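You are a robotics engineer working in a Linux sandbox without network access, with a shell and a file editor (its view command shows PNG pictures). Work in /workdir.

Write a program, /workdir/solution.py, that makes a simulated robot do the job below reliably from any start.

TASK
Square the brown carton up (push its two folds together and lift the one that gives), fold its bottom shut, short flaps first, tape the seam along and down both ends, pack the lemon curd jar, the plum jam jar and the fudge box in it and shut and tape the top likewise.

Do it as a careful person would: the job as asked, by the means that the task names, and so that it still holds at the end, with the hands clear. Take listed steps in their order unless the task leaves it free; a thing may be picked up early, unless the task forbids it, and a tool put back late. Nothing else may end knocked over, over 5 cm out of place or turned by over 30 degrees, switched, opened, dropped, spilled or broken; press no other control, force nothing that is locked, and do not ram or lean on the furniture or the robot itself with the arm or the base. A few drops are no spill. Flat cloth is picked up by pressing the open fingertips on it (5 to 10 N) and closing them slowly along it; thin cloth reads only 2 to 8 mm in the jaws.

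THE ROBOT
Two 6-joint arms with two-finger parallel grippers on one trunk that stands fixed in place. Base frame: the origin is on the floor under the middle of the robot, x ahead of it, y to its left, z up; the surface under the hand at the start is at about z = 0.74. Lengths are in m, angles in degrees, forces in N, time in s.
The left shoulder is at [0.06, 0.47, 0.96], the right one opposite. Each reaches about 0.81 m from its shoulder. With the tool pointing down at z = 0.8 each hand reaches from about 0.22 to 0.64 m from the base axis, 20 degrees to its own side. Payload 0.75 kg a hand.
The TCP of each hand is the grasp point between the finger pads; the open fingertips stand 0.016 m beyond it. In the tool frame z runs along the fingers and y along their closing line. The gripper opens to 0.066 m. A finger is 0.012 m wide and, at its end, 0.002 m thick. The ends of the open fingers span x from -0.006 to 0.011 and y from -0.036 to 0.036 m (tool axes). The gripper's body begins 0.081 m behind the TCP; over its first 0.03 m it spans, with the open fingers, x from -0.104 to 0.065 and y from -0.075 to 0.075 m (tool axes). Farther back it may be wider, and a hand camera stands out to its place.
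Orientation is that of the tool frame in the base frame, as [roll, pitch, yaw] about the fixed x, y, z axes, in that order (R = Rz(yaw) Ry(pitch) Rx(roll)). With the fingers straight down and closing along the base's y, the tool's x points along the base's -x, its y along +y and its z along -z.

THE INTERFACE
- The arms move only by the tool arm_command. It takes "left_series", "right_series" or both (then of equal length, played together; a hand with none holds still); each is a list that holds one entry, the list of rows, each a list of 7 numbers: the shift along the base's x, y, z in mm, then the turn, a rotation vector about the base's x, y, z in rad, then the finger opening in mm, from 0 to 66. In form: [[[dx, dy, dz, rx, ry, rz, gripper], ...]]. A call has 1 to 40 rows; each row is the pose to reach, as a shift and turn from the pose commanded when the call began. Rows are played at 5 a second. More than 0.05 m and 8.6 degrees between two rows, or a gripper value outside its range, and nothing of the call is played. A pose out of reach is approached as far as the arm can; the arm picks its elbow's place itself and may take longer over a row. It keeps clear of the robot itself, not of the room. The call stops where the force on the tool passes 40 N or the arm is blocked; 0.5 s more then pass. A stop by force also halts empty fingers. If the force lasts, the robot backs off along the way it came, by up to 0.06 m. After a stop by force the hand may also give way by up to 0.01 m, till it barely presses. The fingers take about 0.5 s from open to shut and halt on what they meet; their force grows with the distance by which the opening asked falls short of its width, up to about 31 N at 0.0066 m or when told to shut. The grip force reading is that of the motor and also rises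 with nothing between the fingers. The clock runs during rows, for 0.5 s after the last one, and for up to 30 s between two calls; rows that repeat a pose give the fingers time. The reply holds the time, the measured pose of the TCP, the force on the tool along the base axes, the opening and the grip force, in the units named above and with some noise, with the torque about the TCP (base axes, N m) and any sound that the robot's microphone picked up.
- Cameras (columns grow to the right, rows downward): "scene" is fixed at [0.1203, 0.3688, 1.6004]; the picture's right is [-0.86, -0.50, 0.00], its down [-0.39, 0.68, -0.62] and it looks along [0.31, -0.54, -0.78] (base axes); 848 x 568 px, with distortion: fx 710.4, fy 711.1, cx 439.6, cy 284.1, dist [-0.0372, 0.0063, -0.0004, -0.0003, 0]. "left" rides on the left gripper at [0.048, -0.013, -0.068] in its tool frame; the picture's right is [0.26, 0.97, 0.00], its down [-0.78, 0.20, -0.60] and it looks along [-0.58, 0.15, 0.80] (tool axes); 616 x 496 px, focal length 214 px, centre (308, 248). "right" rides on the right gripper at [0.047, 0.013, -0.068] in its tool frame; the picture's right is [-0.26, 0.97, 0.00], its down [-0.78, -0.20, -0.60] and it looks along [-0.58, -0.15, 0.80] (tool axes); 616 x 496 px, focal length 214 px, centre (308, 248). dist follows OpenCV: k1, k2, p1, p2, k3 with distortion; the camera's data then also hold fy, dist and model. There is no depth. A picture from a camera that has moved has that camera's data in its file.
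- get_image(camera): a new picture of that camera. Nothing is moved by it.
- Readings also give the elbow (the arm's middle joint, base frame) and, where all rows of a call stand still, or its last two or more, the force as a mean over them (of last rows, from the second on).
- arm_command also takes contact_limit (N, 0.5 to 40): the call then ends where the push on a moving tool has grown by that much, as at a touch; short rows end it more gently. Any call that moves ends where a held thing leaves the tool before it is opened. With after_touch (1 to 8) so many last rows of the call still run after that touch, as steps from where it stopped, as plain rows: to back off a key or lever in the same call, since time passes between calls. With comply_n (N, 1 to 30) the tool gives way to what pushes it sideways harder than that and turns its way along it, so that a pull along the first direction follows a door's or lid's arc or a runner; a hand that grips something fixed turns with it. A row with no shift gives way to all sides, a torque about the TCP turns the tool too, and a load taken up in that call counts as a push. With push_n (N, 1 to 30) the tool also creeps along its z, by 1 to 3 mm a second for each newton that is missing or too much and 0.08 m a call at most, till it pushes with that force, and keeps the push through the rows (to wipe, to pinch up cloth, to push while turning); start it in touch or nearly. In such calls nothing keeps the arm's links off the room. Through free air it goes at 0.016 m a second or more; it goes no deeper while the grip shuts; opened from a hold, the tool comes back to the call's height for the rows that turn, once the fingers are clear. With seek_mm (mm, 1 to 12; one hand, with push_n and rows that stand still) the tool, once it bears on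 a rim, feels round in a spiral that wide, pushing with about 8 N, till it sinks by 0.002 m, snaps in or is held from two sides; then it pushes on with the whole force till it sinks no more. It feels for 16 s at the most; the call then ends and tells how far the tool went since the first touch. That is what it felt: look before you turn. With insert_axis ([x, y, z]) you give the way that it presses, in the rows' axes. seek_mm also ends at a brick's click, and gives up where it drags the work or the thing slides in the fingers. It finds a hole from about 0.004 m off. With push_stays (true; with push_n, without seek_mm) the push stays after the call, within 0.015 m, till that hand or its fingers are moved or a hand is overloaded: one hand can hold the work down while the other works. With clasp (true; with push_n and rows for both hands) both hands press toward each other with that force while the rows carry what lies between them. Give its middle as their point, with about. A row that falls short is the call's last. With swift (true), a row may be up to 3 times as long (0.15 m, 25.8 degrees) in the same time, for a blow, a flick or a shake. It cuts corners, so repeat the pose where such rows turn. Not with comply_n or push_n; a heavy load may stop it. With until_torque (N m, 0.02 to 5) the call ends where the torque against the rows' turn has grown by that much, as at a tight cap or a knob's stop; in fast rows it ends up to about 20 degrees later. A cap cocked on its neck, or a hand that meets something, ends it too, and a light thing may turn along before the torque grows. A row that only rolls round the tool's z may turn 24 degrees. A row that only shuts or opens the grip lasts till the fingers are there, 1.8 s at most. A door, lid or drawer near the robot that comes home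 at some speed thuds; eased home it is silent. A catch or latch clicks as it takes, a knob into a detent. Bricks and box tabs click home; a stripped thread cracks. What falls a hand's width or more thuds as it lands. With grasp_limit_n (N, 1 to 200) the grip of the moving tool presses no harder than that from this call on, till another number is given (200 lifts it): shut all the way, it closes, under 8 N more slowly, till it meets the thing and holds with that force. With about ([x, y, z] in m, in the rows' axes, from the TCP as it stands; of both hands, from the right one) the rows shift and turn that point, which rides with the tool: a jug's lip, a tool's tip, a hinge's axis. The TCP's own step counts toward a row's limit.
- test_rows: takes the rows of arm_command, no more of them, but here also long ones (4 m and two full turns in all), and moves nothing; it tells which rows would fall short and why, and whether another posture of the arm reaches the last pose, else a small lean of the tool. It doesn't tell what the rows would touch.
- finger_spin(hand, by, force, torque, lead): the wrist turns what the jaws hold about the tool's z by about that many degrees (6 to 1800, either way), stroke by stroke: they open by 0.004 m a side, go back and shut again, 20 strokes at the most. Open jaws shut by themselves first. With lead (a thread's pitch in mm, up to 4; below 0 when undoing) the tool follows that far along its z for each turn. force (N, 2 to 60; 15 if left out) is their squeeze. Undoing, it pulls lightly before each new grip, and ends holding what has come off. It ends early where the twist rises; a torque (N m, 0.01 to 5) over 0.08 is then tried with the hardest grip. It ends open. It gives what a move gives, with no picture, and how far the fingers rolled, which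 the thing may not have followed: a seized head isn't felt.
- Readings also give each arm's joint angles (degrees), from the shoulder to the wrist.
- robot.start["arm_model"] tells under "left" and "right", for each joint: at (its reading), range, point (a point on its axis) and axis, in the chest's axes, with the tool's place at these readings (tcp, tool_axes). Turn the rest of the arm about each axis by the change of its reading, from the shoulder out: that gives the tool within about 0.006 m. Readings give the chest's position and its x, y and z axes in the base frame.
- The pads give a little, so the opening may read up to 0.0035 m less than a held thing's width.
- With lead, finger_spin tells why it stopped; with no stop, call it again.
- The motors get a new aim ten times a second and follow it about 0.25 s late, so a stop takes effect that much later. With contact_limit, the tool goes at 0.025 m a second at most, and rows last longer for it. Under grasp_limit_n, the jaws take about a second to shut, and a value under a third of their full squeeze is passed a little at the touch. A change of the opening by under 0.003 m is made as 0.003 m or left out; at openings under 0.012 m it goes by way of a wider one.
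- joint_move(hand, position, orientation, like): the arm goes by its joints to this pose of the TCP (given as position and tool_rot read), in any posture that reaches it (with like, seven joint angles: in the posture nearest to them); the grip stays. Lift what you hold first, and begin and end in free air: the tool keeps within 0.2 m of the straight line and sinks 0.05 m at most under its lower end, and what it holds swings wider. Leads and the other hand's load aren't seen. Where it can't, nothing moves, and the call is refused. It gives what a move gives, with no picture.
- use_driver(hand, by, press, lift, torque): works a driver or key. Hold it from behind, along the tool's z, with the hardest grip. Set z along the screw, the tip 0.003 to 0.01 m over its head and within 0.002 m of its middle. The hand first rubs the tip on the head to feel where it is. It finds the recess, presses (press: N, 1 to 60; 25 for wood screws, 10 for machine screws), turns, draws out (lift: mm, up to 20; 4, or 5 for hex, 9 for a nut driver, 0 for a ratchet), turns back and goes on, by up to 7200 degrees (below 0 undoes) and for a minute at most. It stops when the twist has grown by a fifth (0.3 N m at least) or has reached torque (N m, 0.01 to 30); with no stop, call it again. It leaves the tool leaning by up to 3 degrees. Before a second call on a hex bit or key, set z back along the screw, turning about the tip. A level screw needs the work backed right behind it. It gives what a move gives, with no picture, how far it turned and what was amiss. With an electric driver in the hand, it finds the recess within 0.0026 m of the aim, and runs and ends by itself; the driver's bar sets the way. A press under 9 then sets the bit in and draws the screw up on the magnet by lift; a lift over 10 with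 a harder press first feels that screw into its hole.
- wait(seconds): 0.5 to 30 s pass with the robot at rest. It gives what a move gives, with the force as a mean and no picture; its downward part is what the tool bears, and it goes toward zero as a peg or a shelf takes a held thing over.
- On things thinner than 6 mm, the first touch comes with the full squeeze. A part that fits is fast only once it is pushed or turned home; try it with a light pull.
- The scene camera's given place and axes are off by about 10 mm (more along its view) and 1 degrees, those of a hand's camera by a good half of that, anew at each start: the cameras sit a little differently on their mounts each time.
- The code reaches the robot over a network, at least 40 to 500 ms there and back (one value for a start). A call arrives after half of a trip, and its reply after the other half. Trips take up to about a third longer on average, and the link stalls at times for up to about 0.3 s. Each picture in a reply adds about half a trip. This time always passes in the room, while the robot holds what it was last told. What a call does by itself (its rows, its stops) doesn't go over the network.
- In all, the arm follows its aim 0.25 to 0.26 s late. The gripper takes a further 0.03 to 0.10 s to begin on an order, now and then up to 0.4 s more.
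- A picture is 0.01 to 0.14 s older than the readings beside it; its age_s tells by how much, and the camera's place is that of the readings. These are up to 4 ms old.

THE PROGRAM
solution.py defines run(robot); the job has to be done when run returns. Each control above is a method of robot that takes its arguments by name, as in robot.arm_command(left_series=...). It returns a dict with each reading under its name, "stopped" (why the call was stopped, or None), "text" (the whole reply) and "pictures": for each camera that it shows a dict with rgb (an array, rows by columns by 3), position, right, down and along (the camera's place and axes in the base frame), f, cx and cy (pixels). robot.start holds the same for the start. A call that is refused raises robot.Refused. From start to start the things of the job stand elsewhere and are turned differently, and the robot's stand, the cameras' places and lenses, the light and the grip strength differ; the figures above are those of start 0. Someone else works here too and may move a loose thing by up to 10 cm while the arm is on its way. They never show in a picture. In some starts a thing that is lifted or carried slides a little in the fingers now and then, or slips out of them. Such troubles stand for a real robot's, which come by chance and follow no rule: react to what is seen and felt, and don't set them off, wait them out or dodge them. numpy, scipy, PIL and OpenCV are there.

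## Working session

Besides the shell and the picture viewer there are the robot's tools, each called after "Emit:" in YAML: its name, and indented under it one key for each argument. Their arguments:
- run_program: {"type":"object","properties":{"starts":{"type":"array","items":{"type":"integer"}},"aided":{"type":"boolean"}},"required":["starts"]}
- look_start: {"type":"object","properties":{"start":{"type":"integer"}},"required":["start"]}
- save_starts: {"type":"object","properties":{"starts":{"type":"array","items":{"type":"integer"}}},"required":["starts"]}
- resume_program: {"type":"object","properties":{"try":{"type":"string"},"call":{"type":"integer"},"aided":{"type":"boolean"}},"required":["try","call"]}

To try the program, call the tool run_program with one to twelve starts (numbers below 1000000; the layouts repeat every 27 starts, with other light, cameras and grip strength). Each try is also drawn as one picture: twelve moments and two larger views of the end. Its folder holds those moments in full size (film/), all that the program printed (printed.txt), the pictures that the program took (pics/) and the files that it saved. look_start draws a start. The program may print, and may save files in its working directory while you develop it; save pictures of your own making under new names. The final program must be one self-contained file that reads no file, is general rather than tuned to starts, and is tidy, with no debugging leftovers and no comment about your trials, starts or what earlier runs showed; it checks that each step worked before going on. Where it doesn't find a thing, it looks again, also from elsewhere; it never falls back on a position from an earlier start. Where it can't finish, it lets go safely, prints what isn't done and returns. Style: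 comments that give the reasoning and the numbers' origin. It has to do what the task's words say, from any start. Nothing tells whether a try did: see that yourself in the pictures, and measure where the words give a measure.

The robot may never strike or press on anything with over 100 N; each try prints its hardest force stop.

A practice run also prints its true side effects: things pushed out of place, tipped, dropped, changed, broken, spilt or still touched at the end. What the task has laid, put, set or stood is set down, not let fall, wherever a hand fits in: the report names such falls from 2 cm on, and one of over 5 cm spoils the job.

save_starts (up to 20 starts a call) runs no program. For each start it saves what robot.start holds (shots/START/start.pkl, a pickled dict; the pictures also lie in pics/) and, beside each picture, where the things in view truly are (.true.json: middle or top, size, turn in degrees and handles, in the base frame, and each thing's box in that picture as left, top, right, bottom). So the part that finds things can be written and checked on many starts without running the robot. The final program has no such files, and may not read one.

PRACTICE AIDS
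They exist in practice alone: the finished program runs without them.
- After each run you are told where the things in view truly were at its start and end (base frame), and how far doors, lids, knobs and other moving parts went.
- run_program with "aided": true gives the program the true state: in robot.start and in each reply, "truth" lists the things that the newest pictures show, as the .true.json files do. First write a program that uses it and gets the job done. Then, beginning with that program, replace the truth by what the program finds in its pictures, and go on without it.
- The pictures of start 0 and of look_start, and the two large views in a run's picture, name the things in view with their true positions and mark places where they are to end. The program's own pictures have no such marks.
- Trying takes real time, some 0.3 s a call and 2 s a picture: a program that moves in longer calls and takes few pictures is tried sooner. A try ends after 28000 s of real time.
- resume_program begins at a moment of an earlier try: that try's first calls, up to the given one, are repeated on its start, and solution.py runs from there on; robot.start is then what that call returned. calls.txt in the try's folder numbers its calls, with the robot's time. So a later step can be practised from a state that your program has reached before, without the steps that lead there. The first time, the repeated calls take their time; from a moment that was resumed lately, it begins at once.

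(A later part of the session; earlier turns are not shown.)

```bash
cd /workdir; cat src/c_things.py; cat dev/truth_eyes.py dev/trace.py dev/harness.py dev/b.sh dev/see.sh
```

```text
# ---------------------------------------------------------------- the things

# The carton, from hinge to hinge, and the height of its upper long hinges when it stands on its
# top flaps or on its taped bottom. The short flaps hinge one thickness of card lower.
LENGTH, WIDTH, WALL, FLAP, CARD = 0.21, 0.15, 0.096, 0.075, 0.0035
BOTTOM_UP, UPRIGHT = 0.9125, 0.837
SHORT_MOMENT, LONG_MOMENT = 0.14, 0.22    # N m to fold a flap, from the wrists' readings
# Each good's place in the carton for the TCP, along and across, and how far the tool is tipped.
PACKING = {"fudge box": (-0.046, 0, 26), "lemon curd jar": (-0.006, 0.034, 0),
           "plum jam jar": (-0.006, -0.034, 0)}
# The gun's axes: x from handle to roller, z up as it lies on the table, from its middle.
GUN_GRIP, ROLLER = np.array([-0.05, -0.0174, -0.004]), np.array([0.141, -0.05, 0])
GUN_WEIGHT, PAD_STIFFNESS = 5, 14    # N, and N m/rad with which the pads resist its twisting


class Thing:
    """A rigid thing: where its middle is and how it is turned."""

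    def __init__(self, centre, axes, size=(0, 0, 0)):
        self.size = np.array(size, float)
        self.move_to(centre, axes)

    def move_to(self, centre, axes):
        """`axes` is a rotation matrix, or the yaw of a thing that is level."""
        self.centre = np.array(centre, float)
        self.axes = about(Z, axes) if np.isscalar(axes) else axes
        self.yaw = yaw_of(self.axes[:, 0])
        self.u, self.n = heading(self.yaw), heading(self.yaw + 90)


class Good(Thing):
    @property
    def round(self):
        return self.size[0] == self.size[1]

    @property
    def width(self):
        return self.size[1]

    @property
    def top(self):
        return self.centre[2] + self.size[2] / 2

    def closing_yaws(self):
        return range(0, 360, 15) if self.round else (self.yaw + 90, self.yaw - 90)

    def turn_from(self, other):
        return 0 if self.round else wrap(self.yaw - other.yaw, 180)


class Carton(Thing):
    def distance(self, place):
        """How far a place on the table is from the flat blank."""
        local = self.axes.T @ (level(place) - level(self.centre)) - WIDTH / 2 * X
        return np.linalg.norm(np.maximum(np.abs(local) - ((LENGTH + WIDTH) / 2, WALL / 2 + FLAP, 0), 0))


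# ---- practice stand-in: seeing by truth, while collecting pictures
from scipy.optimize import least_squares
import pickle
np.set_printoptions(precision=3, suppress=True, linewidth=200)
def _T(L,name):
    for t in L:
        if t['name']==name: return t
def true_box(L):
    W={n:_T(L,'brown carton'+n) for n in ('',' back wall',' left wall',' right wall')}
    P={k:np.array(w['centre']) for k,w in W.items() if w}
    if ' left wall' in P and ' right wall' in P: d=P[' right wall']-P[' left wall']; c=(P[' right wall']+P[' left wall'])/2; yaw=yaw_of(d)
    elif '' in P and ' back wall' in P: c=(P['']+P[' back wall'])/2; yaw=W['']['yaw']
    else: return None
    return c,yaw
def true_gun(L,guess):
    t=_T(L,'red tape gun')
    if t is None: return None
    c=np.array(t['centre']); hd=np.array(t['handles'][0])
    def res(v):
        G=from_vector(v)@guess
        return np.r_[(c+G@[-0.093,-0.0174,0]-hd)*2000,np.degrees(np.arccos(G[2,2]))-t['tilt'],np.hypot(G[0,0],G[1,0])*wrap(yaw_of(G[:,0])-t['yaw']),v*0.5]
    return c,from_vector(least_squares(res,np.zeros(3)).x)@guess
def true_state(L):
    o=''
    for t in L:
        n=t['name']
        if n=='brown carton': o+=f"C{t['centre']} y{t['yaw']:.0f} t{t['tilt']} "
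        elif 'now' in t and abs(t['now'])>1 and ('flap' in n or 'left wall' in n): o+=''.join(w[0] for w in n.split()[2:])+f"={t['now']:.0f} "
    return o
class TruthEyes:
    def __init__(s,arms):
        s.arms=arms; s.goods={}; s.L=[]; s.f=open('looks.pkl','wb')
        R=about(Y,-47)@np.diag([1,-1,-1.]); s.gun_grip=(R@-GUN_GRIP,R)
    def shoot(s,tag,*cams):
        s.L=[]; pics={}
        for c in cams+('scene',):
            r=s.arms.robot.get_image(camera=c); pics[c]=_pack(r)['pictures'][c]
            s.L=[t for t in s.L if not _T(r['truth'],t['name'])]+r['truth']
        pickle.dump(dict(tag=tag,n=REC.n,pics=pics,truth=s.L,reading={k:v for k,v in s.arms.reading.items() if k not in('pictures','truth')}),s.f); s.f.flush()
        print(f"[{REC.n}] t={s.arms.reading['time']} look {tag}",true_state(s.L) if tag[0] in('flat','box','lifted') else '')
    def survey(s):
        s.arms.swing(left=(np.array([0.36,0.17,1.05]),frame(-Z,Y),66),right=(np.array([0.34,-0.36,1.05]),frame(-Z,Y),66))
        s.shoot(('survey',),'left','right')
        for n in PACKING:
            t=_T(s.L,n); s.goods[n]=Good(t['centre'],t['yaw'],t['size'])
        t=_T(s.L,'red tape gun'); s.gun=Thing(t['centre'],t['yaw'])
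        t=_T(s.L,'brown carton'); s.carton=Carton(t['centre'],t['yaw'])
    def good(s,name,hand):
        s.shoot(('good',name),hand); t=_T(s.L,name); g=Good(t['centre'],t['yaw'],t['size'])
        print('     ',name,t['centre'],t['yaw'],t['tilt']); s.goods[name]=g; return g
    def flat(s,*hands):
        s.shoot(('flat',),*hands); t=_T(s.L,'brown carton'); s.carton.move_to(t['centre'],t['yaw']); return s.carton
    def box(s,state,*hands):
        s.shoot(('box',state),*hands); c,yaw=true_box(s.L); s.carton.move_to(c,s.carton.yaw+wrap(yaw-s.carton.yaw,180)); return s.carton
    def check_lifted(s,state): s.shoot(('lifted',state))
    def check_packed(s,name):
        s.shoot(('packed',name),'right'); c,yaw=true_box(s.L); s.carton.move_to(c,s.carton.yaw+wrap(yaw-s.carton.yaw,180))
        for n in PACKING:
            t=_T(s.L,n)
            if t: print('     ',n,np.round(s.carton.axes.T@(t['centre']-level(c,0.74))*1000),round(wrap(t['yaw']-yaw,180)),t['tilt'])
    def gun_on_table(s):
        s.shoot(('gun',),'right'); t=_T(s.L,'red tape gun'); s.gun.move_to(t['centre'],t['yaw']); print('     gun',t['centre'],t['yaw'])
    def cal(s):
        p,R=s.arms.pose('right'); c,G=true_gun(s.L,R@s.gun_grip[1]); s.gun_grip=(R.T@(c-p),R.T@G)
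        print('     grip',s.gun_grip[0],np.degrees(to_vector(s.gun_grip[1]@np.diag([1,-1,-1.]))))
        return s.gun_grip
    def gun_in_hand(s): s.shoot(('held',),'right'); return s.cal()
    def gun_and_box(s,state):
        s.shoot(('both',state),'left','right'); c,yaw=true_box(s.L); s.carton.move_to(c,s.carton.yaw+wrap(yaw-s.carton.yaw,180)); s.cal()
Eyes=TruthEyes
# ---- practice tracing
import inspect
TRACE=set()
_play=Arms.play; _init=Job.__init__
def _ini(s,robot):
    global JOB; JOB=s; _init(s,robot)
Job.__init__=_ini
def _traced(s,rows):
    st=[f for f in inspect.stack(0) if f.frame.f_locals.get('self').__class__.__name__=='Job']
    names=[f.function for f in st]; k=len(s.sounds)
    try: _play(s,rows)
    except Trouble as e:
        print(f'[{REC.n}] TROUBLE in',names[:3],st[0].lineno if st else '',e); raise
    finally:
        r=s.reading; L=r.get('truth',[])
        if 'tape' in names and 'tape' in TRACE and L:
            top=[f for f in st if f.function=='tape'][0].frame.f_locals['top']; p,R=s.pose('right')
            g=true_gun(L,R@JOB.eyes.gun_grip[1]); b=true_box(L); o=f"[{REC.n}] {names[0]}{st[0].frame.f_locals.get('step','')} est {np.round(JOB.roller(top)*1000)}"
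            if g and b:
                A=about(Z,JOB.eyes.carton.yaw+wrap(b[1]-JOB.eyes.carton.yaw,180))
                o+=f" true {np.round(A.T@(g[0]+g[1]@ROLLER-level(b[0],top))*1000)} lean {np.degrees(np.arctan2(g[1][:,0]@A[:,0],-g[1][2,0])):.0f} box {np.round(A.T@(b[0]-JOB.eyes.carton.centre)*1000)[:2]}"
            print(o,f"M {JOB.eyes.carton.n@r['right_moment']:.2f} LF {r['left_wrist_force'][2]:.0f} q6 {r['right_joint angles'][5]:.0f}",*s.sounds[k:])
        elif TRACE&set(names):
            o=f"[{REC.n}] {names[0]}:{st[0].lineno} "
            for h in rows: o+=f"{h[0]} {np.round(s.pose(h)[0]*1000).astype(int)} e{np.round((s.read(h)[0]-s.command[h][0])*1000).astype(int)} F{np.round(r[h+'_wrist_force']).astype(int)} w{s.width(h):.0f} "
            print(o,true_state(L),*s.sounds[k:])
        elif s.sounds[k:]: print(f'[{REC.n}] heard',names[:2],*s.sounds[k:])
Arms.play=_traced

# ---------------- practice harness (not part of the final program) ----------------
import pickle as _pk, builtins as _bi, traceback as _tb, os as _os
_out=open('out.txt','w',buffering=1)
def print(*a,**k): _bi.print(*a,file=_out,**k)
def _pack(r):
    r=dict(r)
    if 'pictures' in r: r['pictures']={c:dict(p,rgb=cv2.imencode('.png',p['rgb'],[cv2.IMWRITE_PNG_COMPRESSION,1])[1]) for c,p in r['pictures'].items()}
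    return r
def _unpack(r):
    r=dict(r)
    if 'pictures' in r: r['pictures']={c:dict(p,rgb=cv2.imdecode(p['rgb'],1)) for c,p in r['pictures'].items()}
    return r
def _load(d):
    L=[]
    with open(d+'/rec.pkl','rb') as f:
        while True:
            try: L.append(_pk.load(f))
            except EOFError: return L
def _same(a,b):
    if isinstance(a,dict): return a.keys()==b.keys() and all(_same(a[k],b[k]) for k in a)
    if isinstance(a,(str,bool)) or a is None: return a==b
    return np.shape(a)==np.shape(b) and np.allclose(a,b,atol=0.05)
class _Rec:
    def __init__(s,robot,resume):
        s.r=robot; s.Refused=robot.Refused; s.f=open('rec.pkl','wb'); s.n=0; s.old=[]
        s.start=robot.start
        if resume:
            s.old=_load('/workdir/runs/'+resume[0])[:resume[1]+1]; s.start=_unpack(s.old[0][2])
        _pk.dump(('start',{},_pack(s.start)),s.f)
    def __getattr__(s,name):
        def call(**kw):
            s.n+=1
            if s.n<len(s.old):
                nm,k,r=s.old[s.n]
                if nm!=name: raise RuntimeError(f'replay differs at call {s.n}: {nm} / {name}')
                if not _same(k,kw): print(f'!! replay args differ at call {s.n}')
                _pk.dump((nm,k,r),s.f); s.f.flush()
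                if s.n==len(s.old)-1: print('======== live from here')
                return _unpack(r)
            try: r=getattr(s.r,name)(**kw)
            except s.Refused as e:
                s.n-=1; print('REFUSED',name,e); raise
            _pk.dump((name,kw,_pack(r)),s.f); s.f.flush()
            return r
        return call
_run=run
def run(robot):
    global REC
    REC=_Rec(robot,RESUME)
    try: _run(REC)
    except Exception: print(_tb.format_exc()); _bi.print(_tb.format_exc()[-600:])
#!/bin/bash
# b.sh "trace names" [try call] : practice build
cd /workdir
( cat src/[a-d]_*.py dev/truth_eyes.py dev/trace.py; echo "TRACE=set('$1'.split())"; [ -f dev/extra.py ] && cat dev/extra.py; if [ -n "$2" ]; then echo "RESUME=('$2',$3)"; else echo "RESUME=None"; fi; cat dev/harness.py ) > solution.py
python3 -m py_compile solution.py
#!/bin/bash
# see.sh cols scale : print out.txt of newest run (live part) and montage of its pictures
cd /workdir; d=$(ls -d runs/* | tail -1); echo $d
if grep -q "live from here" $d/out.txt; then sed -n '/live from here/,$p' $d/out.txt; else cat $d/out.txt; fi
f=$(ls $d/pics/*.png | grep -v /000_); [ -n "$f" ] && python3 dev/mont.py v/a.png ${1:-3} ${2:-1} $f
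```

```bash
cd /workdir; head -c 29000 src/d_job.py
```

```text
# ---------------------------------------------------------------- the job

CLEAR = 0.99    # fingertips at this height pass over the carton with its flaps up (0.99 bottom up)
# Out of the other arm's way, with the fingers down.
REST = {hand: (np.array([0.30, 0.42 * side, 1.04]), frame(-Z, Y), 66) for hand, side in SIDE.items()}
# Where the carton lies to be squared (the middle of its lower long wall): both arms reach its
# folds, and the right hand has 0.13 m between its fold and the nearest place of the gun.
SQUARING_PLACE, SQUARING_YAW = np.array([0.40, -0.03, 0]), -90
# Where it stands while both hands crease the bottom's short flaps.
CREASING_PLACE = np.array([0.41, -0.08, 0])
# Where it stands for taping and packing. With the seam at this yaw the right arm stays short
# of its full stretch and of its straight wrist all along the strip.
WORK_PLACE, WORK_YAW = np.array([0.40, -0.10, 0]), -25


def hand_outline():
    """Points on the open gripper, in tool axes: fingers, their rail, the camera and its mount."""
    points = []
    for z, x, y in ((0.016, 0.011, 0.036), (-0.015, 0.019, 0.049), (-0.045, 0.027, 0.062),
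                    (-0.065, 0.027, 0.075)):
        points += [(a * x, b * y, z) for a in (-1, 0, 1) for b in (-1, 1)]
    for x, z in ((0.06, -0.065), (-0.06, -0.09), (-0.115, -0.09), (-0.115, -0.13)):
        points += [(x, y, z) for y in (-0.03, 0, 0.03)]
    return np.array(points)


def clearance(pose, others):
    """How far the gripper stays from the table, the leaflet and the other goods."""
    points = pose[0] + hand_outline() @ pose[1].T
    gaps = [points[6:, 2].min() - TABLE]
    for other in others:
        local = np.abs((points - other.centre) @ other.axes) - other.size / 2
        gaps.append(np.linalg.norm(np.maximum(local, 0), axis=1).min())
    return min(gaps)


class Job:
    def __init__(self, robot):
        self.arms = Arms(robot)
        self.eyes = Eyes(self.arms)

    # ------------------------------------------------------------ the goods

    def best_grip(self, hand, good, others, tilts):
        """The grip, in the good's axes, that has the most room and the least tilt; or None.

        The fingers close level, across the fudge box or the jar, and take it near its top so
        that the hand stays high in the carton. Tilting about the closing line adds reach.
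        """
        best = None
        for yaw in good.closing_yaws():
            for tilt in tilts:
                R = about(heading(yaw), tilt) @ frame(-Z, heading(yaw))
                pose = level(good.centre, good.top - 0.008 - 0.0002 * abs(tilt)), R
                if not (comfortable(hand, *pose) and comfortable(hand, *raised(pose, 0.1))):
                    continue
                room = clearance(pose, others)
                score = 2000 * min(room, 0.025) - abs(tilt) - abs(inverse(hand, *pose)[6]) / 20
                if room > 0.004 and (best is None or score > best[0]):
                    best = score, pose

    def pick(self, hand, name, pose):
        """Takes a good and lifts it over the others. Returns the hand's pose in its axes."""
        arms, good = self.arms, self.eyes.goods[name]
        grip = pose[0] - good.centre
        arms.swing(**{hand: (*raised(pose, 0.1), 66)})
        seen = self.eyes.good(name, hand)
        if np.linalg.norm(seen.centre - good.centre) > 0.03:
            raise Trouble(f"the {name} is not where it was")
        R = about(Z, seen.turn_from(good)) @ pose[1]
        arms.go(0.1, **{hand: (seen.centre + grip + 0.04 * Z, R)})
        seen = self.eyes.good(name, hand)
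        pose = seen.centre + grip, about(Z, seen.turn_from(good)) @ pose[1]
        arms.settle(**{hand: raised(pose, 0.035)})
        arms.shift(0.08, **{hand: -0.035 * Z})
        arms.settle(1, **{hand: pose})
        arms.grip(hand, 0)
        if abs(arms.width(hand) - 1000 * seen.width) > 7:
            raise Trouble(f"the fingers missed the {name}")
        p, R = arms.pose(hand)
        arms.shift(0.1, **{hand: 0.1 * Z})
        return seen.axes.T @ (p - seen.centre), seen.axes.T @ R

    def put(self, hand, pose):
        """Sets down what the hand holds, from above this pose, and lifts the hand clear."""
        arms = self.arms
        arms.go(0.12, **{hand: raised(pose, 0.02)})
        arms.settle(1, **{hand: raised(pose, 0.02)})
        arms.shift(0.04, **{hand: -0.026 * Z})
        arms.grip(hand, 66)
        arms.shift(0.12, **{hand: 0.1 * Z})

    def move_good(self, hand, name, pose, place):
        """Carries a good to a free place on the table, keeping the hand's tilt."""
        offset, R = self.pick(hand, name, pose)
        arms, good = self.arms, self.eyes.goods[name]
        # It turns with the arm's waist, and the fudge box ends square to the right arm.
        yaw = good.yaw + yaw_of(place - shoulder(hand)) - yaw_of(good.centre - shoulder(hand))
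        if hand == "left":
            yaw += wrap(yaw_of(place - shoulder("right")) - yaw, 180) * (not good.round)
        axes = about(Z, yaw)
        goal = level(place, good.centre[2]) + axes @ offset, axes @ R
        arms.swing(**{hand: raised(goal, 0.1)})
        self.put(hand, goal)
        good.move_to(level(place, good.centre[2]), axes)
        self.eyes.good(name, hand)

    def clear_goods(self):
        """Stands the goods beyond the gun, where the right hand can take them from above."""
        arms, goods = self.arms, self.eyes.goods
        beyond = self.eyes.gun.centre[1] - 0.22
        places = [np.array([x, beyond - y, 0]) for x, y in ((0.36, 0.11), (0.47, 0), (0.36, 0))]
        while True:
            waiting = [name for name in goods if goods[name].centre[1] > beyond + 0.1]
            if not waiting:
                return
            name = min(waiting, key=lambda k: np.linalg.norm(goods[k].centre - shoulder("right")))
            others = [good for key, good in goods.items() if key != name]
            pose = self.best_grip("right", goods[name], others, range(-40, 41, 10))
            if pose:
                hand, place = "right", places[3 - len(waiting)]
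            else:
                hand, place = "left", self.handover_place(others)
                pose = self.best_grip("left", goods[name], others, range(-50, 51, 10))
                if not pose:
                    raise Trouble(f"no hand can take the {name}")
            self.make_way(hand)
            self.move_good(hand, name, pose, place)

    def handover_place(self, others):
        """A free place that both arms reach: left of the carton and 0.03 m inside the table's
        nearest edges."""
        def room(place):
            gaps = [np.linalg.norm(level(other.centre) - place) - 0.08 for other in others]
            return min(gaps + [self.eyes.carton.distance(place) - 0.03, 0.03])
        places = [np.array([x, y, 0]) for x in np.arange(0.33, 0.48, 0.02)
                  for y in np.arange(0, 0.15, 0.02)]
        return max(places, key=lambda p: 10 * room(p) - np.linalg.norm(p - level(shoulder("right"))))

    def make_way(self, hand):
        """Takes the other hand to its own side."""
        other = "left" if hand == "right" else "right"
        if self.arms.aim(other)[0][1] * SIDE[other] < 0.35:
            self.arms.swing(**{other: REST[other]})

    # ------------------------------------------------------------ squaring

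    def slide_flat(self):
        """Slides the flat carton under the right fingertips' pads, which grip it better than
        the table does, to where it is squared."""
        arms, eyes = self.arms, self.eyes
        for _ in range(4):
            flat = eyes.carton
            turn = wrap(SQUARING_YAW - flat.yaw)
            if np.linalg.norm(level(flat.centre) - SQUARING_PLACE) < 0.025 and abs(turn) < 8:
                return
            self.make_way("right")
            # The middle of the whole flat blank lies half a short wall right of its lower wall's.
            start = level(flat.centre + WIDTH / 2 * flat.u, TABLE + 0.011)
            goal = level(SQUARING_PLACE + WIDTH / 2 * heading(SQUARING_YAW), start[2])
            R = slanted(heading(yaw_of(start - shoulder("right")) - turn / 2), 70, True)
            arms.swing(right=(*touching("right", start + 0.12 * Z, R, PAD_EDGE), 66))
            flat = eyes.flat("right")
            start, turn = level(flat.centre + WIDTH / 2 * flat.u, start[2]), wrap(SQUARING_YAW - flat.yaw)
            arms.go(0.12, right=touching("right", start + 0.015 * Z, R, PAD_EDGE))
            arms.go(0.05, right=touching("right", start, R, PAD_EDGE, -7 * Z))
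            drag = 3 * unit(goal - start)
            arms.go(0.08, 20, right=[touching("right", start + f * (goal - start), about(Z, f * turn) @ R,
                                              PAD_EDGE, f * drag - 7 * Z) for f in (0.25, 0.5, 0.75, 1)])
            p, R = arms.pose("right")
            arms.go(0.1, right=[(p, R), (p + 0.14 * Z, R)])
            flat.move_to(goal - WIDTH / 2 * heading(SQUARING_YAW), SQUARING_YAW)
            eyes.flat("right")
        raise Trouble("the flat carton does not come to where it can be squared")

    def square_up(self):
        """Pushes the two folds together, lifts the right one and takes it well past square,
        since card springs back to about 0.58 of the angle that it was folded to."""
        arms, eyes = self.arms, self.eyes

        def poses(left, right, left_force=0 * Z, right_force=0 * Z):
            u = eyes.carton.u
            return {"left": touching("left", left, frame(u * sind(38) - Z * cosd(38), -Z), TIP, left_force),
                    "right": touching("right", right, frame(-u * sind(38) - Z * cosd(38), Z), TIP, right_force)}

        def folds():
            flat = eyes.carton
            hinge = level(flat.centre + LENGTH / 2 * flat.u, TABLE + 0.002)
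            return flat.u, hinge - (LENGTH + 0.004) * flat.u, hinge, hinge + (WIDTH + 0.004) * flat.u

        u, left, hinge, right = folds()
        arms.swing(**{h: (*raised(p, 0.1), 0) for h, p in poses(left - 0.01 * u, right + 0.01 * u).items()})
        eyes.flat("left", "right")
        u, left, hinge, right = folds()
        outside = poses(left - 0.012 * u, right + 0.012 * u)
        arms.go(0.12, **{h: raised(p, 0.02) for h, p in outside.items()})
        # The folds are only 0.01 m thick, so the fingertips feel for the table first.
        arms.go(0.04, **{h: raised(p, -0.014) for h, p in outside.items()})
        for hand, pose in outside.items():
            shift, turn = arms.error[hand]
            arms.error[hand] = shift + (pose[0][2] - 0.002 - arms.pose(hand)[0][2]) * Z, turn
        arms.settle(**{h: raised(p, 0.002) for h, p in outside.items()})
        arms.settle(3, **poses(left, right))
        start = arms.pose("right")[0][2]
        for push, lift in ((8, 0), (8, 0.02), (11, 0.02), (14, 0.02), (17, 0.02), (20, 0.02)):
            arms.go(0.04, **poses(left, right + lift * Z, push * u, -push * u))
            if arms.pose("right")[0][2] > start + 0.01:
                break

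        def arc(angle):
            return hinge + (WIDTH + 0.004) * (u * cosd(angle) + Z * sind(angle))

        # The push that holds the fold on the fingertip falls as the carton opens.
        arms.go(0.06, **together([poses(left, arc(angle), push * u, push * unit(left - arc(angle)))
                                  for angle, push in ((15, 11), (30, 8), (45, 6), (60, 5), (75, 4), (86, 3))]))
        # From here on the right hand presses down, and the left one gets out of the wall's way.
        arms.go(0.05, **poses(left, arc(86), 2 * u, -4 * Z - 3 * u))
        arms.go(0.12, left=[poses(left + away, right)["left"] for away in
                            (0.01 * Z - 0.02 * u, 0.1 * Z - 0.04 * u, 0.22 * Z - 0.15 * u)])
        way = [poses(left, arc(a), right_force=4 * unit(hinge - arc(a)) - 2 * u) for a in (95, 105)]
        way += [poses(left, arc(a), right_force=-7 * Z - 1.5 * u) for a in (115, 125, 135, 143, 150)]
        way += [poses(left, arc(a) + h * Z) for a, h in
                ((135, 0.01), (120, 0.01), (105, 0.01), (90, 0.01), (80, 0.03), (70, 0.1))]
        arms.go(0.07, right=together(way)["right"])

    # ------------------------------------------------------------ turning it over

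    def clasp(self, point, axis, half, camera, tilt, gap=0.0, force=0.0):
        """Both hands on opposite walls, `half` either side of a point; `axis` points left.

        The shut left fingers are the pivot and the open right ones turn the carton: three
        points, which all bear. Each tool leans so that its pads touch, not its plastic.
        `camera` is the side of the right hand that its camera is on.
        """
        z = axis * cosd(tilt) + camera * sind(tilt)
        right = frame(z, np.cross(z, camera))
        return {"left": touching("left", point + (half + gap) * axis, slanted(-axis, 35, False),
                                 PAD_EDGE, -force * axis),
                "right": touching("right", point - (half + gap) * axis, right, PAD_EDGE, force * axis)}

    def turn_over(self, state, half, opening, take, put, turn, tilts):
        """Clasps the carton, turns it about the line between the hands and sets it down.

        `take` is a function of the seen carton that gives the point to clasp, the clasp's axis
        and the right camera's side; `put` holds the point and the axis at the end.
        """
        arms, squeeze = self.arms, 6
        point, axis, camera = take(self.eyes.carton)
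        over = self.clasp(level(point, 1.0), axis, half, camera, tilts[0], 0.07)
        arms.swing(left=(*over["left"], 0), right=(*over["right"], opening))
        arms.go(0.15, **self.clasp(point + 0.03 * Z, axis, half, camera, tilts[0], 0.07))
        point, axis, camera = take(self.eyes.box(state, "left", "right"))
        arms.go(0.08, **together([self.clasp(point, axis, half, camera, tilts[0], gap) for gap in (0.03, 0)]))
        arms.go(0.05, **self.clasp(point, axis, half, camera, tilts[0], force=squeeze))
        arms.go(0.06, **self.clasp(point + 0.04 * Z, axis, half, camera, tilts[0], force=squeeze))
        self.eyes.check_lifted(state)
        # At this height the corner farthest from the axis, 0.18 m, clears the table.
        high, goal = level(put[0], TABLE + 0.21), put[1]
        camera = about(Z, yaw_of(goal) - yaw_of(axis)) @ camera
        way = [self.clasp(high, goal, half, about(goal, a) @ camera, tilts[0], force=squeeze)
               for a in np.linspace(0, turn, abs(turn) // 8 + 1)]
        camera = about(goal, turn) @ camera
        low = put[0] + 0.015 * Z
        way += [self.clasp(high + f * (low - high), goal, half, camera, tilts[0] + f * (tilts[1] - tilts[0]),
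                           force=squeeze) for f in (0.25, 0.5, 0.75, 1)]
        arms.go(0.1, **together(way))
        arms.go(0.04, **self.clasp(put[0] - 0.008 * Z, goal, half, camera, tilts[1], force=squeeze))
        arms.go(0.05, **self.clasp(put[0] + 0.005 * Z, goal, half, camera, tilts[1], 0.03))
        arms.go(0.15, **self.clasp(level(put[0], CLEAR), goal, half, camera, tilts[1], 0.07))

    def stand_bottom_up(self):
        """A quarter turn by the end walls brings the flaps that face the robot to the top."""
        def take(box):
            return level(box.centre, TABLE + WIDTH / 2 + 0.005), -box.u, -Z
        put = level(CREASING_PLACE, BOTTOM_UP - WALL / 2), Y
        self.turn_over("lying", LENGTH / 2 + CARD, 46, take, put, 90, (15, 15))
        self.eyes.carton.move_to(CREASING_PLACE, -90)

    def stand_upright(self):
        """Half a turn by the long walls. The hands take them 0.028 m from the taped bottom, so
        that the camera's mount clears the table before, and the camera itself after."""
        def take(box):
            return level(box.centre, BOTTOM_UP - 0.028), box.n, Z
        put = level(WORK_PLACE, TABLE + 0.03), heading(WORK_YAW + 90)
        self.turn_over("taped", WIDTH / 2 + CARD, 66, take, put, -180, (7, 35))
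        self.eyes.carton.move_to(WORK_PLACE, WORK_YAW)

    # ------------------------------------------------------------ the flaps

    def creasing(self, hand, top, inward, s, height, opening=66, push=0.0, press=0.0):
        """The inner fingertip at s from a short flap's hinge, the other one behind it."""
        box = self.eyes.carton
        R = frame(-Z + 0.18 * inward + 0.15 * box.n, -box.u)
        point = level(box.centre, top - CARD + height) + (s - LENGTH / 2) * inward
        tip = TIP + Y * np.sign(R[:, 1] @ inward) * opening / 2000
        return (*touching(hand, point, R, tip, push * inward - press * Z), opening)

    @staticmethod
    def fold_arc(moment, angles=(0, 20, 45, 70, 90), radii=(0.056,) * 5):
        """Places (s, height) and forces (push, press) of a fingertip that folds a flap."""
        return [(r * sind(a), r * cosd(a) + 0.002, (moment / r * min(1, a / 20) + 1) * cosd(a),
                 (moment / r + 2) * sind(a)) for a, r in zip(angles, radii)]

    def crease(self, top, ends, holding=None):
        """Folds short flaps down and pinches them against their walls, so that they stay shut
        by themselves: a long flap jams on one that has sprung back by more than 9 degrees.

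        `ends` gives each creasing hand's way into the carton. `holding(s, height, push, press)`
        is the left hand's pose where it folds the other flap just level and keeps it there.
        """
        arms = self.arms

        def poses(s, height, push=0.0, press=0.0, opening=66):
            return {hand: self.creasing(hand, top, inward, s, height, opening, push, press)
                    for hand, inward in ends.items()}

        way = [(-0.025, 0.055, 0, 0)] + self.fold_arc(SHORT_MOMENT, radii=(0.055,) * 3 + (0.052, 0.045))
        arms.go(0.07, **together([dict(poses(*step), **({"left": holding(*step)} if holding else {}))
                                  for step in way]))
        arms.go(0.06, **poses(0.042, -0.028, press=6, opening=60))
        for s, opening in ((0.03, 40), (0.02, 26), (0.014, 19), (0.01, 14)):
            arms.go(0.03, hold=1, **poses(s, -0.028, press=6, opening=opening))
        arms.go(0.08, **poses(0.04, -0.022, press=4, opening=60))
        arms.go(0.15, **together([poses(0.04, 0.04), poses(-0.03, 0.11)]))

    def crease_bottom(self):
        arms = self.arms

        def ends():
            return {hand: side * self.eyes.carton.u for hand, side in SIDE.items()}
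        arms.swing(**{h: self.creasing(h, BOTTOM_UP, inward, -0.04, 0.11) for h, inward in ends().items()})
        self.eyes.box("bottom up", "left", "right")
        self.crease(BOTTOM_UP, ends())
        self.eyes.box("creased", "left", "right")

    def turn_to_work_place(self):
        """The right hand takes the near long flap and turns the carton by it."""
        arms = self.arms

        def way():
            box = self.eyes.carton
            turn = wrap(WORK_YAW + 3 - box.yaw, 180)    # the soft wrist leaves it 3 degrees short
            return [(level(box.centre + f * (WORK_PLACE - box.centre), BOTTOM_UP + 0.023)
                     - about(Z, f * turn) @ box.n * (WIDTH + CARD) / 2, about(Z, f * turn) @ frame(-Z, -box.n))
                    for f in np.linspace(0, 1, 10)]
        arms.swing(left=(np.array([0.38, 0.15, 1.05]), slanted(-Y, 40, True)),
                   right=(*raised(way()[0], 0.085), 50))
        self.eyes.box("creased", "right")
        arms.go(0.1, right=way()[0])
        arms.grip("right", 0)
        arms.go(0.1, 30, right=way())
        arms.grip("right", 30)
        arms.shift(right=0.09 * Z)
        self.eyes.carton.move_to(WORK_PLACE, WORK_YAW)

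    def across(self, top, s, height, dip, push=0.0, press=0.0):
        """The left fingertips, side by side, at s from the left long flap's hinge. They stay on
        the near half of the carton, since the tape starts at the far end."""
        box = self.eyes.carton
        point = level(box.centre, top + height) + ((WIDTH + CARD) / 2 - s) * box.n - 0.04 * box.u
        return (*touching("left", point, slanted(-box.n, dip, True), PAD_EDGE, -push * box.n - press * Z), 50)

    def straddling(self, top, along, s, height, push=0.0, press=0.0):
        """The right hand's upper fingertip at s from the right long flap's hinge. When that flap
        is shut, the lower one lies on the wall and backs the carton against the left hand."""
        box = self.eyes.carton
        point = level(box.centre, top + height) + (s - (WIDTH + CARD) / 2) * box.n + along * box.u
        R = frame(box.n * cosd(50) - Z * sind(50), box.n)
        return (*touching("right", point, R, TIP + 0.033 * Y, push * box.n - press * Z), 66)

    def shut_long_flaps(self, top, along, lead_in, let_go):
        """Folds the right long flap while the left hand steadies the carton. That hand then lets
        go, folds the left one and slides on over the seam, to keep both down."""
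        arms = self.arms
        arms.go(0.08, right=[self.straddling(top, along, *step) for step in
                             lead_in + self.fold_arc(LONG_MOMENT, radii=(0.058,) * 3 + (0.051, 0.05))])
        let_go()
        arms.swing(left=self.across(top, lead_in[0][0] - 0.02, 0.1, 35))
        arms.go(0.08, left=[self.across(top, s, height, 35, push, press)
                            for s, height, push, press in lead_in + self.fold_arc(LONG_MOMENT)])
        arms.go(0.08, left=[self.across(top, 0.06, 0.008, 28, press=3), self.across(top, 0.097, 0.008, 24, press=3),
                            self.across(top, 0.097, 0.002, 24, press=15)])
        arms.go(right=[self.straddling(top, along, 0.02, 0.03), self.straddling(top, along, -0.06, 0.11)])

    def shut_bottom(self):
        """The empty carton would tip under the right hand's push, so the left one first holds it
        by its own flap."""
        arms = self.arms

        def clamp(height):
            box = self.eyes.carton
            point = level(box.centre, BOTTOM_UP + 0.025 + height) + (WIDTH + CARD) / 2 * box.n
            return point - (0.04 + 0.4 * height) * box.u, frame(-Z + 0.6 * box.u, -box.n)

        def let_go():
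            arms.grip("left", 30)
            arms.go(left=[clamp(0.08), (clamp(0.09)[0] + 0.05 * self.eyes.carton.n, clamp(0)[1])])

        arms.swing(left=(*clamp(0.085), 50), right=self.straddling(BOTTOM_UP, -0.04, -0.06, 0.11))
        self.eyes.box("creased", "left", "right")
        arms.go(0.1, left=clamp(0))
        arms.grip("left", 0)
        self.shut_long_flaps(BOTTOM_UP, -0.04, [(-0.03, 0.06, 0, 0)], let_go)

    def spread_long_flaps(self):
        """Folds both long top flaps outward at once; they rest 55 degrees out, which lets the
        gripper's camera and mount come down far enough to set the goods on the floor."""
        arms = self.arms

        def poses(s, height, push=0.0, press=0.0):
            box, out = self.eyes.carton, {}
            for hand, side in SIDE.items():
                R = frame(-Z - (0.6 if hand == "left" else 0.3) * side * box.n, box.n)
                point = level(box.centre, UPRIGHT + height) + (WIDTH / 2 + s) * side * box.n
                out[hand] = (*touching(hand, point, R, TIP - 0.033 * side * Y, push * side * box.n - press * Z), 66)
            return out
        arms.swing(**poses(-0.02, 0.14))
        self.eyes.box("upright", "left", "right")
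        way = [(-0.02, 0.11), (-0.02, 0.055)] + self.fold_arc(LONG_MOMENT, (0, 20, 45, 70, 90, 105), (0.055,) * 6)
        way += [(0.055, 0.01), (0.04, 0.05), (0.03, 0.15)]
        arms.go(0.08, **together([poses(*step) for step in way]))
        self.eyes.box("spread", "left", "right")

    def shut_top(self):
        """The goods leave room to crease only the far short flap; the left hand keeps the near one
        down, one fingertip by its hinge, until the right long flap lies over both."""
        arms = self.arms

        def holding(s, height, push=0.0, press=0.0):
            box = self.eyes.carton
            point = level(box.centre, UPRIGHT - CARD + height) + (1.2 * s - LENGTH / 2) * box.u + 0.035 * box.n
            return (*touching("left", point, slanted(-box.n, 70, True), PAD_EDGE - 0.024 * Y,
                              push * box.u - 1.5 * press * Z), 44)

        def let_go():
            arms.go(left=[holding(0.045, 0.04), holding(0.045, 0.14)])

        arms.swing(left=holding(-0.035, 0.14), right=self.creasing("right", UPRIGHT, -self.eyes.carton.u, -0.04, 0.14))
        self.eyes.box("spread", "left", "right")
        self.crease(UPRIGHT, {"right": -self.eyes.carton.u}, holding)
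        arms.swing(right=self.straddling(UPRIGHT, 0.02, -0.1, 0.12))
        self.eyes.box("half shut", "right")
        self.shut_long_flaps(UPRIGHT, 0.02, [(-0.095, 0.025, 0, 0), (-0.045, 0.042, 2, 0)], let_go)

    # ------------------------------------------------------------ packing

    def pack(self, name):
        """Puts a good in its place in the carton, with the fingers closing along its length.

        The fudge box goes across the near end, tipped so that the gripper's rail stays inside
        the flaps. The jars stand side by side next to it, short of the far flap's sweep.
        """
        arms, eyes = self.arms, self.eyes
        good = eyes.goods[name]
        others = [other for key, other in eyes.goods.items() if key != name]
        pose = self.best_grip("right", good, others, [0])
        if not pose:
            raise Trouble(f"the right hand cannot take the {name} from above")
        self.make_way("right")
        offset, R = self.pick("right", name, pose)
        along, aside, tip = PACKING[name]
        depth = (good.axes @ offset)[2] + good.size[2] / 2

        def goal():
            box = eyes.carton
            R = about(box.n, tip) @ frame(-Z, -box.u)
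            height = depth * cosd(tip) + good.width / 2 * sind(tip)
            return level(box.centre, TABLE + 2 * CARD + height) + along * box.u + aside * box.n, R
        arms.rise(CLEAR, ["right"])
        arms.swing(right=(level(goal()[0], CLEAR + 0.03), goal()[1]))
        eyes.box("spread", "right")
        arms.go(0.1, right=raised(goal(), 0.11))
        arms.settle(right=raised(goal(), 0.11))
        arms.shift(0.08, right=-0.09 * Z)
        arms.shift(0.04, right=-0.024 * Z)
        arms.grip("right", 1000 * good.width + 8)
        arms.go(0.1, right=[raised(goal(), 0.1), (level(goal()[0], CLEAR + 0.03), frame(-Z, -eyes.carton.u), 66)])
        eyes.check_packed(name)

    # ------------------------------------------------------------ the tape gun

    def fetch_gun(self):
        """Takes the gun by the front of its handle. The tool leans toward the roller, since the
        gun's weight turns it in the pads until it hangs 47 degrees from the fingers."""
        arms, eyes = self.arms, self.eyes

        def pose():
            gun = eyes.gun
            return gun.centre + gun.axes @ GUN_GRIP, frame(-Z * cosd(28) + gun.u * sind(28), -gun.n)
        arms.swing(right=(*raised(pose(), 0.13), 56))
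        eyes.gun_on_table()
        arms.go(0.1, right=raised(pose(), 0.045))
        eyes.gun_on_table()
        arms.settle(right=raised(pose(), 0.04))
        arms.shift(0.08, right=-0.04 * Z)
        arms.settle(1, right=pose())
        arms.grip("right", 0)
        if not 17 < arms.width("right") < 28:
            raise Trouble("the fingers missed the gun's handle")
        arms.go(0.12, right=[raised(pose(), 0.06), raised(pose(), 0.3)])
        eyes.gun_in_hand()

    def return_gun(self):
        arms, gun = self.arms, self.eyes.gun
        offset, turn = self.eyes.gun_in_hand()
        R = gun.axes @ turn.T
        pose = gun.centre - R @ offset, R
        arms.swing(right=raised(pose, 0.25))
        arms.go(0.12, right=raised(pose, 0.03))
        arms.settle(1, right=raised(pose, 0.03))
        arms.shift(0.04, right=-0.04 * Z)
        arms.grip("right", 50)
        arms.shift(0.12, right=0.16 * Z)
        self.eyes.gun_on_table()

    def rolling(self, top, along, height, lean, push=0.0, press=0.0, aside=0.0):
        """The pose that has the roller's axis at a place in the seam's plane and the handle
        leaning toward the robot, with the gun's weight and a force at the roller made up for."""
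        box, (offset, turn) = self.eyes.carton, self.eyes.gun_grip
        roller = level(box.centre, top + height) + along * box.u + aside * box.n
        ahead = box.u * sind(lean) - Z * cosd(lean)
        axes = np.column_stack([ahead, np.cross(-box.n, ahead), -box.n])
        centre = roller - axes @ ROLLER
        R = axes @ turn.T
        p, force = centre - R @ offset, push * box.u - press * Z
        moment = np.cross(roller - p, force) + np.cross(centre - p, GUN_WEIGHT * Z)
        R = from_vector(box.n * (moment @ box.n) / PAD_STIFFNESS) @ R
        return loaded("right", p, R, force + GUN_WEIGHT * Z, moment)

    def roller(self, top):
        """Where the roller's axis is: along the seam, aside of it and above it."""
        box, (offset, turn), (
```

```bash
cd /workdir; tail -c +28900 src/d_job.py; cat dev/dry.py dev/mock.py; ls dev/extra.py; ls runs | tail -3
```

```text
ere the roller's axis is: along the seam, aside of it and above it."""
        box, (offset, turn), (p, R) = self.eyes.carton, self.eyes.gun_grip, self.arms.pose("right")
        return box.axes.T @ (p + R @ (offset + turn @ ROLLER) - level(box.centre, top))

    def tape(self, top, state):
        """One strip: up the far wall, along the seam and down the near wall."""
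        arms, eyes = self.arms, self.eyes
        wall, radius = LENGTH / 2 + CARD / 2 + 0.0125, 0.0125

        def roll(*step, **more):
            arms.go(0.04, right=self.rolling(top, *step, **more))

        def steer(along, height, lean):
            """Brings the free roller to a place by the readings; returns the command's lead."""
            lead = np.zeros(3)
            for _ in range(4):
                roll(along + lead[0], height + lead[2], lean, aside=lead[1])
                miss = (along, 0, height) - self.roller(top)
                if np.abs(miss).max() < 0.004:
                    break
                lead += 0.8 * miss
            return lead

        arms.go(left=self.across(top, 0.097, 0, 24, press=15))
        arms.swing(right=self.rolling(top, 0.15, 0.03, 10, aside=-0.1))
        arms.go(0.1, right=self.rolling(top, 0.15, -0.03, 10))
        eyes.gun_and_box(state)
        steer(wall + 0.012, -0.052, 10)
        # The tape's end takes only under about 5 N; after that a light push keeps it laying.
        for height, push, lift in ((-0.052, 3.5, 0), (-0.04, 3.5, 2), (-0.02, 1.5, 2), (0, 1.5, 2)):
            roll(wall, height, 10, -push, -lift)
        # Tape is not laid across a gap, so the roller lands just behind each edge.
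        roll(wall, 0.018, 12, -1.5)
        lead = steer(LENGTH / 2 - 0.004, radius + 0.005, 15)
        roll(LENGTH / 2 - 0.004 + lead[0], radius, 15, 0, 4)
        roll(0.04, radius, 25, -2.5, 4)
        roll(0.04, radius, 25, 0, 3)
        # The tape now holds the flaps, so the left hand can get off the seam.
        arms.go(0.08, left=[self.across(top, 0.095, 0.02, 24), self.across(top, 0.02, 0.02, 24),
                            self.across(top, 0.02, 0, 24, press=14)])
        roll(-0.02, radius, 38, -2.5, 4)
        roll(-0.05, radius, 48, -2.5, 4)
        sag = self.roller(top)[2] - radius
        # At 58 degrees the gun's side plate clears the edge with the roller 0.06 m down the wall.
        roll(-0.105, radius, 58, -2.5, 4)
        lead = steer(-wall - 0.01, sag - 0.01, 58)
        for height, press in ((-0.01, 0), (-0.025, 2), (-0.04, 2), (-0.055, 2)):
            roll(-wall + lead[0], height + sag + lead[2], 58, 4, press)
        # Tipping the gun toward the wall brings the blade onto the tape.
        for lean in (46, 40, 35, 30):
            roll(-wall + lead[0], sag + lead[2] - 0.055, lean, 1)
            if "snap" in arms.sounds[-1:]:
                break
        arms.go(0.08, right=[self.rolling(top, -0.16, -0.02, 45), self.rolling(top, -0.19, 0.08, 45),
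                             self.rolling(top, -0.05, 0.12, 30, aside=-0.2)])
        arms.go(left=[self.across(top, 0.02, 0.04, 24), self.across(top, -0.05, 0.13, 30)])

    # ------------------------------------------------------------ the whole

    def work(self):
        arms, eyes = self.arms, self.eyes
        eyes.survey()
        self.clear_goods()
        self.slide_flat()
        self.square_up()
        eyes.box("lying", "left", "right")
        self.stand_bottom_up()
        self.crease_bottom()
        self.turn_to_work_place()
        self.shut_bottom()
        self.fetch_gun()
        self.tape(BOTTOM_UP + 0.002, "taped")
        self.return_gun()
        self.stand_upright()
        self.spread_long_flaps()
        for name in PACKING:
            self.pack(name)
        self.shut_top()
        self.fetch_gun()
        self.tape(UPRIGHT + 0.002, "shut")
        self.return_gun()
        arms.swing(**REST)


def run(robot):
    Job(robot).work()
"""kinematic dry run of the job with ideal eyes"""
import sys,glob,pickle,json,inspect
src=''.join(open(f).read() for f in sorted(glob.glob('/workdir/src/[a-d]_*.py')))
exec(compile(src,'solution.py','exec'))
class M:
    class Refused(Exception): pass
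    def __init__(s,st):
        s.start={k:v for k,v in st.items() if k!='pictures'}; s.r=dict(s.start); s.t=0; s.n=0; s.w={}; s.worst={}
    def arm_command(s,**kw):
        s.r=dict(s.r,text='',stopped=None); s.n+=1
        names=[f.function for f in inspect.stack(0) if f.frame.f_locals.get('self').__class__.__name__=='Job']
        for k,(rows,) in kw.items():
            h=k[:-7]; p0=np.array(s.r[h+'_position']); R0=Rotation.from_euler('xyz',s.r[h+'_tool_rot'],degrees=True).as_matrix(); pp,RR=p0,R0
            for r in rows:
                p=p0+np.array(r[:3])/1000; R=from_vector(r[3:6])@R0
                assert np.linalg.norm(p-pp)<=0.05 and np.degrees(np.linalg.norm(to_vector(R@RR.T)))<=8.6; pp,RR=p,R
                q=inverse(h,p,R); d=np.linalg.norm(p-HAND*R[:,2]-shoulder(h)); m=np.delete(np.minimum(q-LOW,HIGH-q),2).min()
                low=(p+hand_outline()@R.T)[6:,2].min()
                w=s.worst.setdefault((names[-2] if len(names)>1 else names[-1],h),[0,999,999,9]); w[:]=max(w[0],d),min(w[1],q[5]),min(w[2],m),min(w[3],low)
            s.r[h+'_position']=p; s.r[h+'_tool_rot']=Rotation.from_matrix(R).as_euler('xyz',degrees=True)
            s.r[h+'_gripper_width']=max(rows[-1][6]/1000,0.022 if 'fetch_gun' in names else 0.051 if 'pick' in names else 0)
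        s.t+=len(rows)/5+0.8; return s.r
class Eyes:
    def __init__(s,arms):
        s.arms=arms; R=about(Y,-47)@np.diag([1,-1,-1.]); s.gun_grip=(R@-GUN_GRIP,R)
    def survey(s):
        D={}
        for c in ('scene','left','right'):
            j=json.load(open(f'/workdir/shots/{K}/pics/000_{c}.true.json'))
            for t in (j.get('things',j) if isinstance(j,dict) else j): D[t['name']]=t
        s.arms.swing(left=(np.array([0.36,0.17,1.05]),frame(-Z,Y),66),right=(np.array([0.34,-0.36,1.05]),frame(-Z,Y),66))
        s.goods={n:Good(D[n]['centre'],D[n]['yaw'],D[n]['size']) for n in PACKING}
        g=D.get('red tape gun',dict(centre=[0.5,-0.52,0.769],yaw=0)); s.gun=Thing(g['centre'],g['yaw'])
        g=D.get('brown carton',dict(centre=[0.48,-0.26,0.742],yaw=-90)); s.carton=Carton(g['centre'],g['yaw'])
    def good(s,n,h): g=s.goods[n]; return Good(g.centre,g.axes,g.size)
    def flat(s,*a): return s.carton
    box=flat
    def gun_in_hand(s): return s.gun_grip
    def __getattr__(s,k): return lambda *a,**k:None
for K in map(int,sys.argv[2:]):
    m=M(pickle.load(open(f'/workdir/shots/{K}/start.pkl','rb')))
    try: j=Job(m); (j.work() if sys.argv[1]=='all' else (j.eyes.survey(),j.clear_goods(),j.slide_flat()))
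    except Trouble as e:
        import traceback; print(K,'TROUBLE',e,[f.name for f in traceback.extract_tb(sys.exc_info()[2])])
    print(K,'calls',m.n,'time',round(m.t))
    for k,w in m.worst.items():
        if sys.argv[1]=='all' or w[0]>0.59 or w[1]<15 or w[2]<5: print('   ',k,'reach %.3f q6 %.0f margin %.0f low %.3f'%tuple(w))
"""mock.py start : dry-run solution.py kinematically (perfect tracking), checks limits"""
import sys,pickle,os,numpy as np,json,importlib.util,io
from scipy.spatial.transform import Rotation as Rot
sys.path.insert(0,'/workdir/dev'); import lib0
LO=np.array([-175,-104,-1,2,-175,-105,-175]);HI=np.array([175,70,1,178,175,126,175])
class Refused(Exception): pass
class Mock:
    Refused=Refused
    def __init__(s,start):
        s.start=start; s.cur=dict(start); s.n=0; s.t=0
        s.P={h:(np.array(start[h+'_position']),Rot.from_euler('xyz',start[h+'_tool_rot'],degrees=True).as_matrix()) for h in('left','right')}
        s.q={h:np.array(start[h+'_joint angles'],float) for h in s.P}
    def rep(s):
        r=dict(s.cur); r['stopped']=None; r['text']=''; r['time']=round(s.t,1); return r
    def arm_command(s,**kw):
        s.n+=1
        for h in s.P:
            if h+'_series' not in kw: continue
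            rows=np.array(kw[h+'_series'][0]); p0,R0=s.P[h]; pp,Rp=p0,R0; bad=set()
            assert 1<=len(rows)<=40
            for r in rows:
                p=p0+r[:3]/1000; R=Rot.from_rotvec(r[3:6]).as_matrix()@R0
                d=Rot.from_matrix(Rp.T@R); a=np.degrees(d.magnitude())
                if np.linalg.norm(p-pp)>0.0501 or a>8.61: bad.add(f'step {np.linalg.norm(p-pp):.3f} {a:.1f}')
                c=[lib0.ik(h,p,R,f) for f in(0,1)]
                if c[0] is None: bad.add('reach')
                else:
                    un=[s.q[h]+(q-s.q[h]+180)%360-180 for q in c]
                    q=min(un,key=lambda q:np.abs(q-s.q[h]).max())
                    if np.abs(q-s.q[h]).max()>35: bad.add(f'jump {np.abs(q-s.q[h]).max():.0f}')
                    for i in np.nonzero((q<LO)|(q>HI))[0]: bad.add(f'q{i+1} limit')
                    if q[3]<35: bad.add('stretched')
                    s.q[h]=q
                pp,Rp=p,R
            s.P[h]=(p,R); s.cur[h+'_position']=list(p); s.cur[h+'_tool_rot']=list(Rot.from_matrix(R).as_euler('xyz',degrees=True)); s.cur[h+'_joint angles']=list(np.round(s.q[h]).astype(int).tolist()); s.cur[h+'_gripper_width']=rows[-1,6]/1000
            if bad: print('MOCK call',s.n,h,bad,np.round(s.q[h]),file=sys.stderr)
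        s.t+=0.5+0.2*len(rows)
        return s.rep()
    def get_image(s,camera): s.n+=1; return dict(stopped=None,text='',pictures={camera:s.start['pictures'][camera]},truth=s.start['truth'])
    def wait(s,seconds): s.n+=1; s.t+=seconds; return s.rep()
if __name__=='__main__':
    st=sys.argv[1]; start=pickle.load(open(f'/workdir/shots/{st}/start.pkl','rb')); L={}
    for c in('scene','left','right'):
        for t in json.load(open(f'/workdir/shots/{st}/pics/000_{c}.true.json'))['things']: L[t['name']]=t
    start['truth']=list(L.values())
    os.makedirs('/tmp/mock',exist_ok=True); os.chdir('/tmp/mock')
    src=open('/workdir/solution.py').read(); g={}
    import re; src=re.sub(r'\nRESUME=.*','\nRESUME=None',src)
    exec(compile(src,'solution.py','exec'),g); m=Mock(start); g['run'](m); print('mock done',m.n,'calls',round(m.t),'s')
051_start11
052_start11
053_start11ls: cannot access 'dev/extra.py': No such file or directory
```

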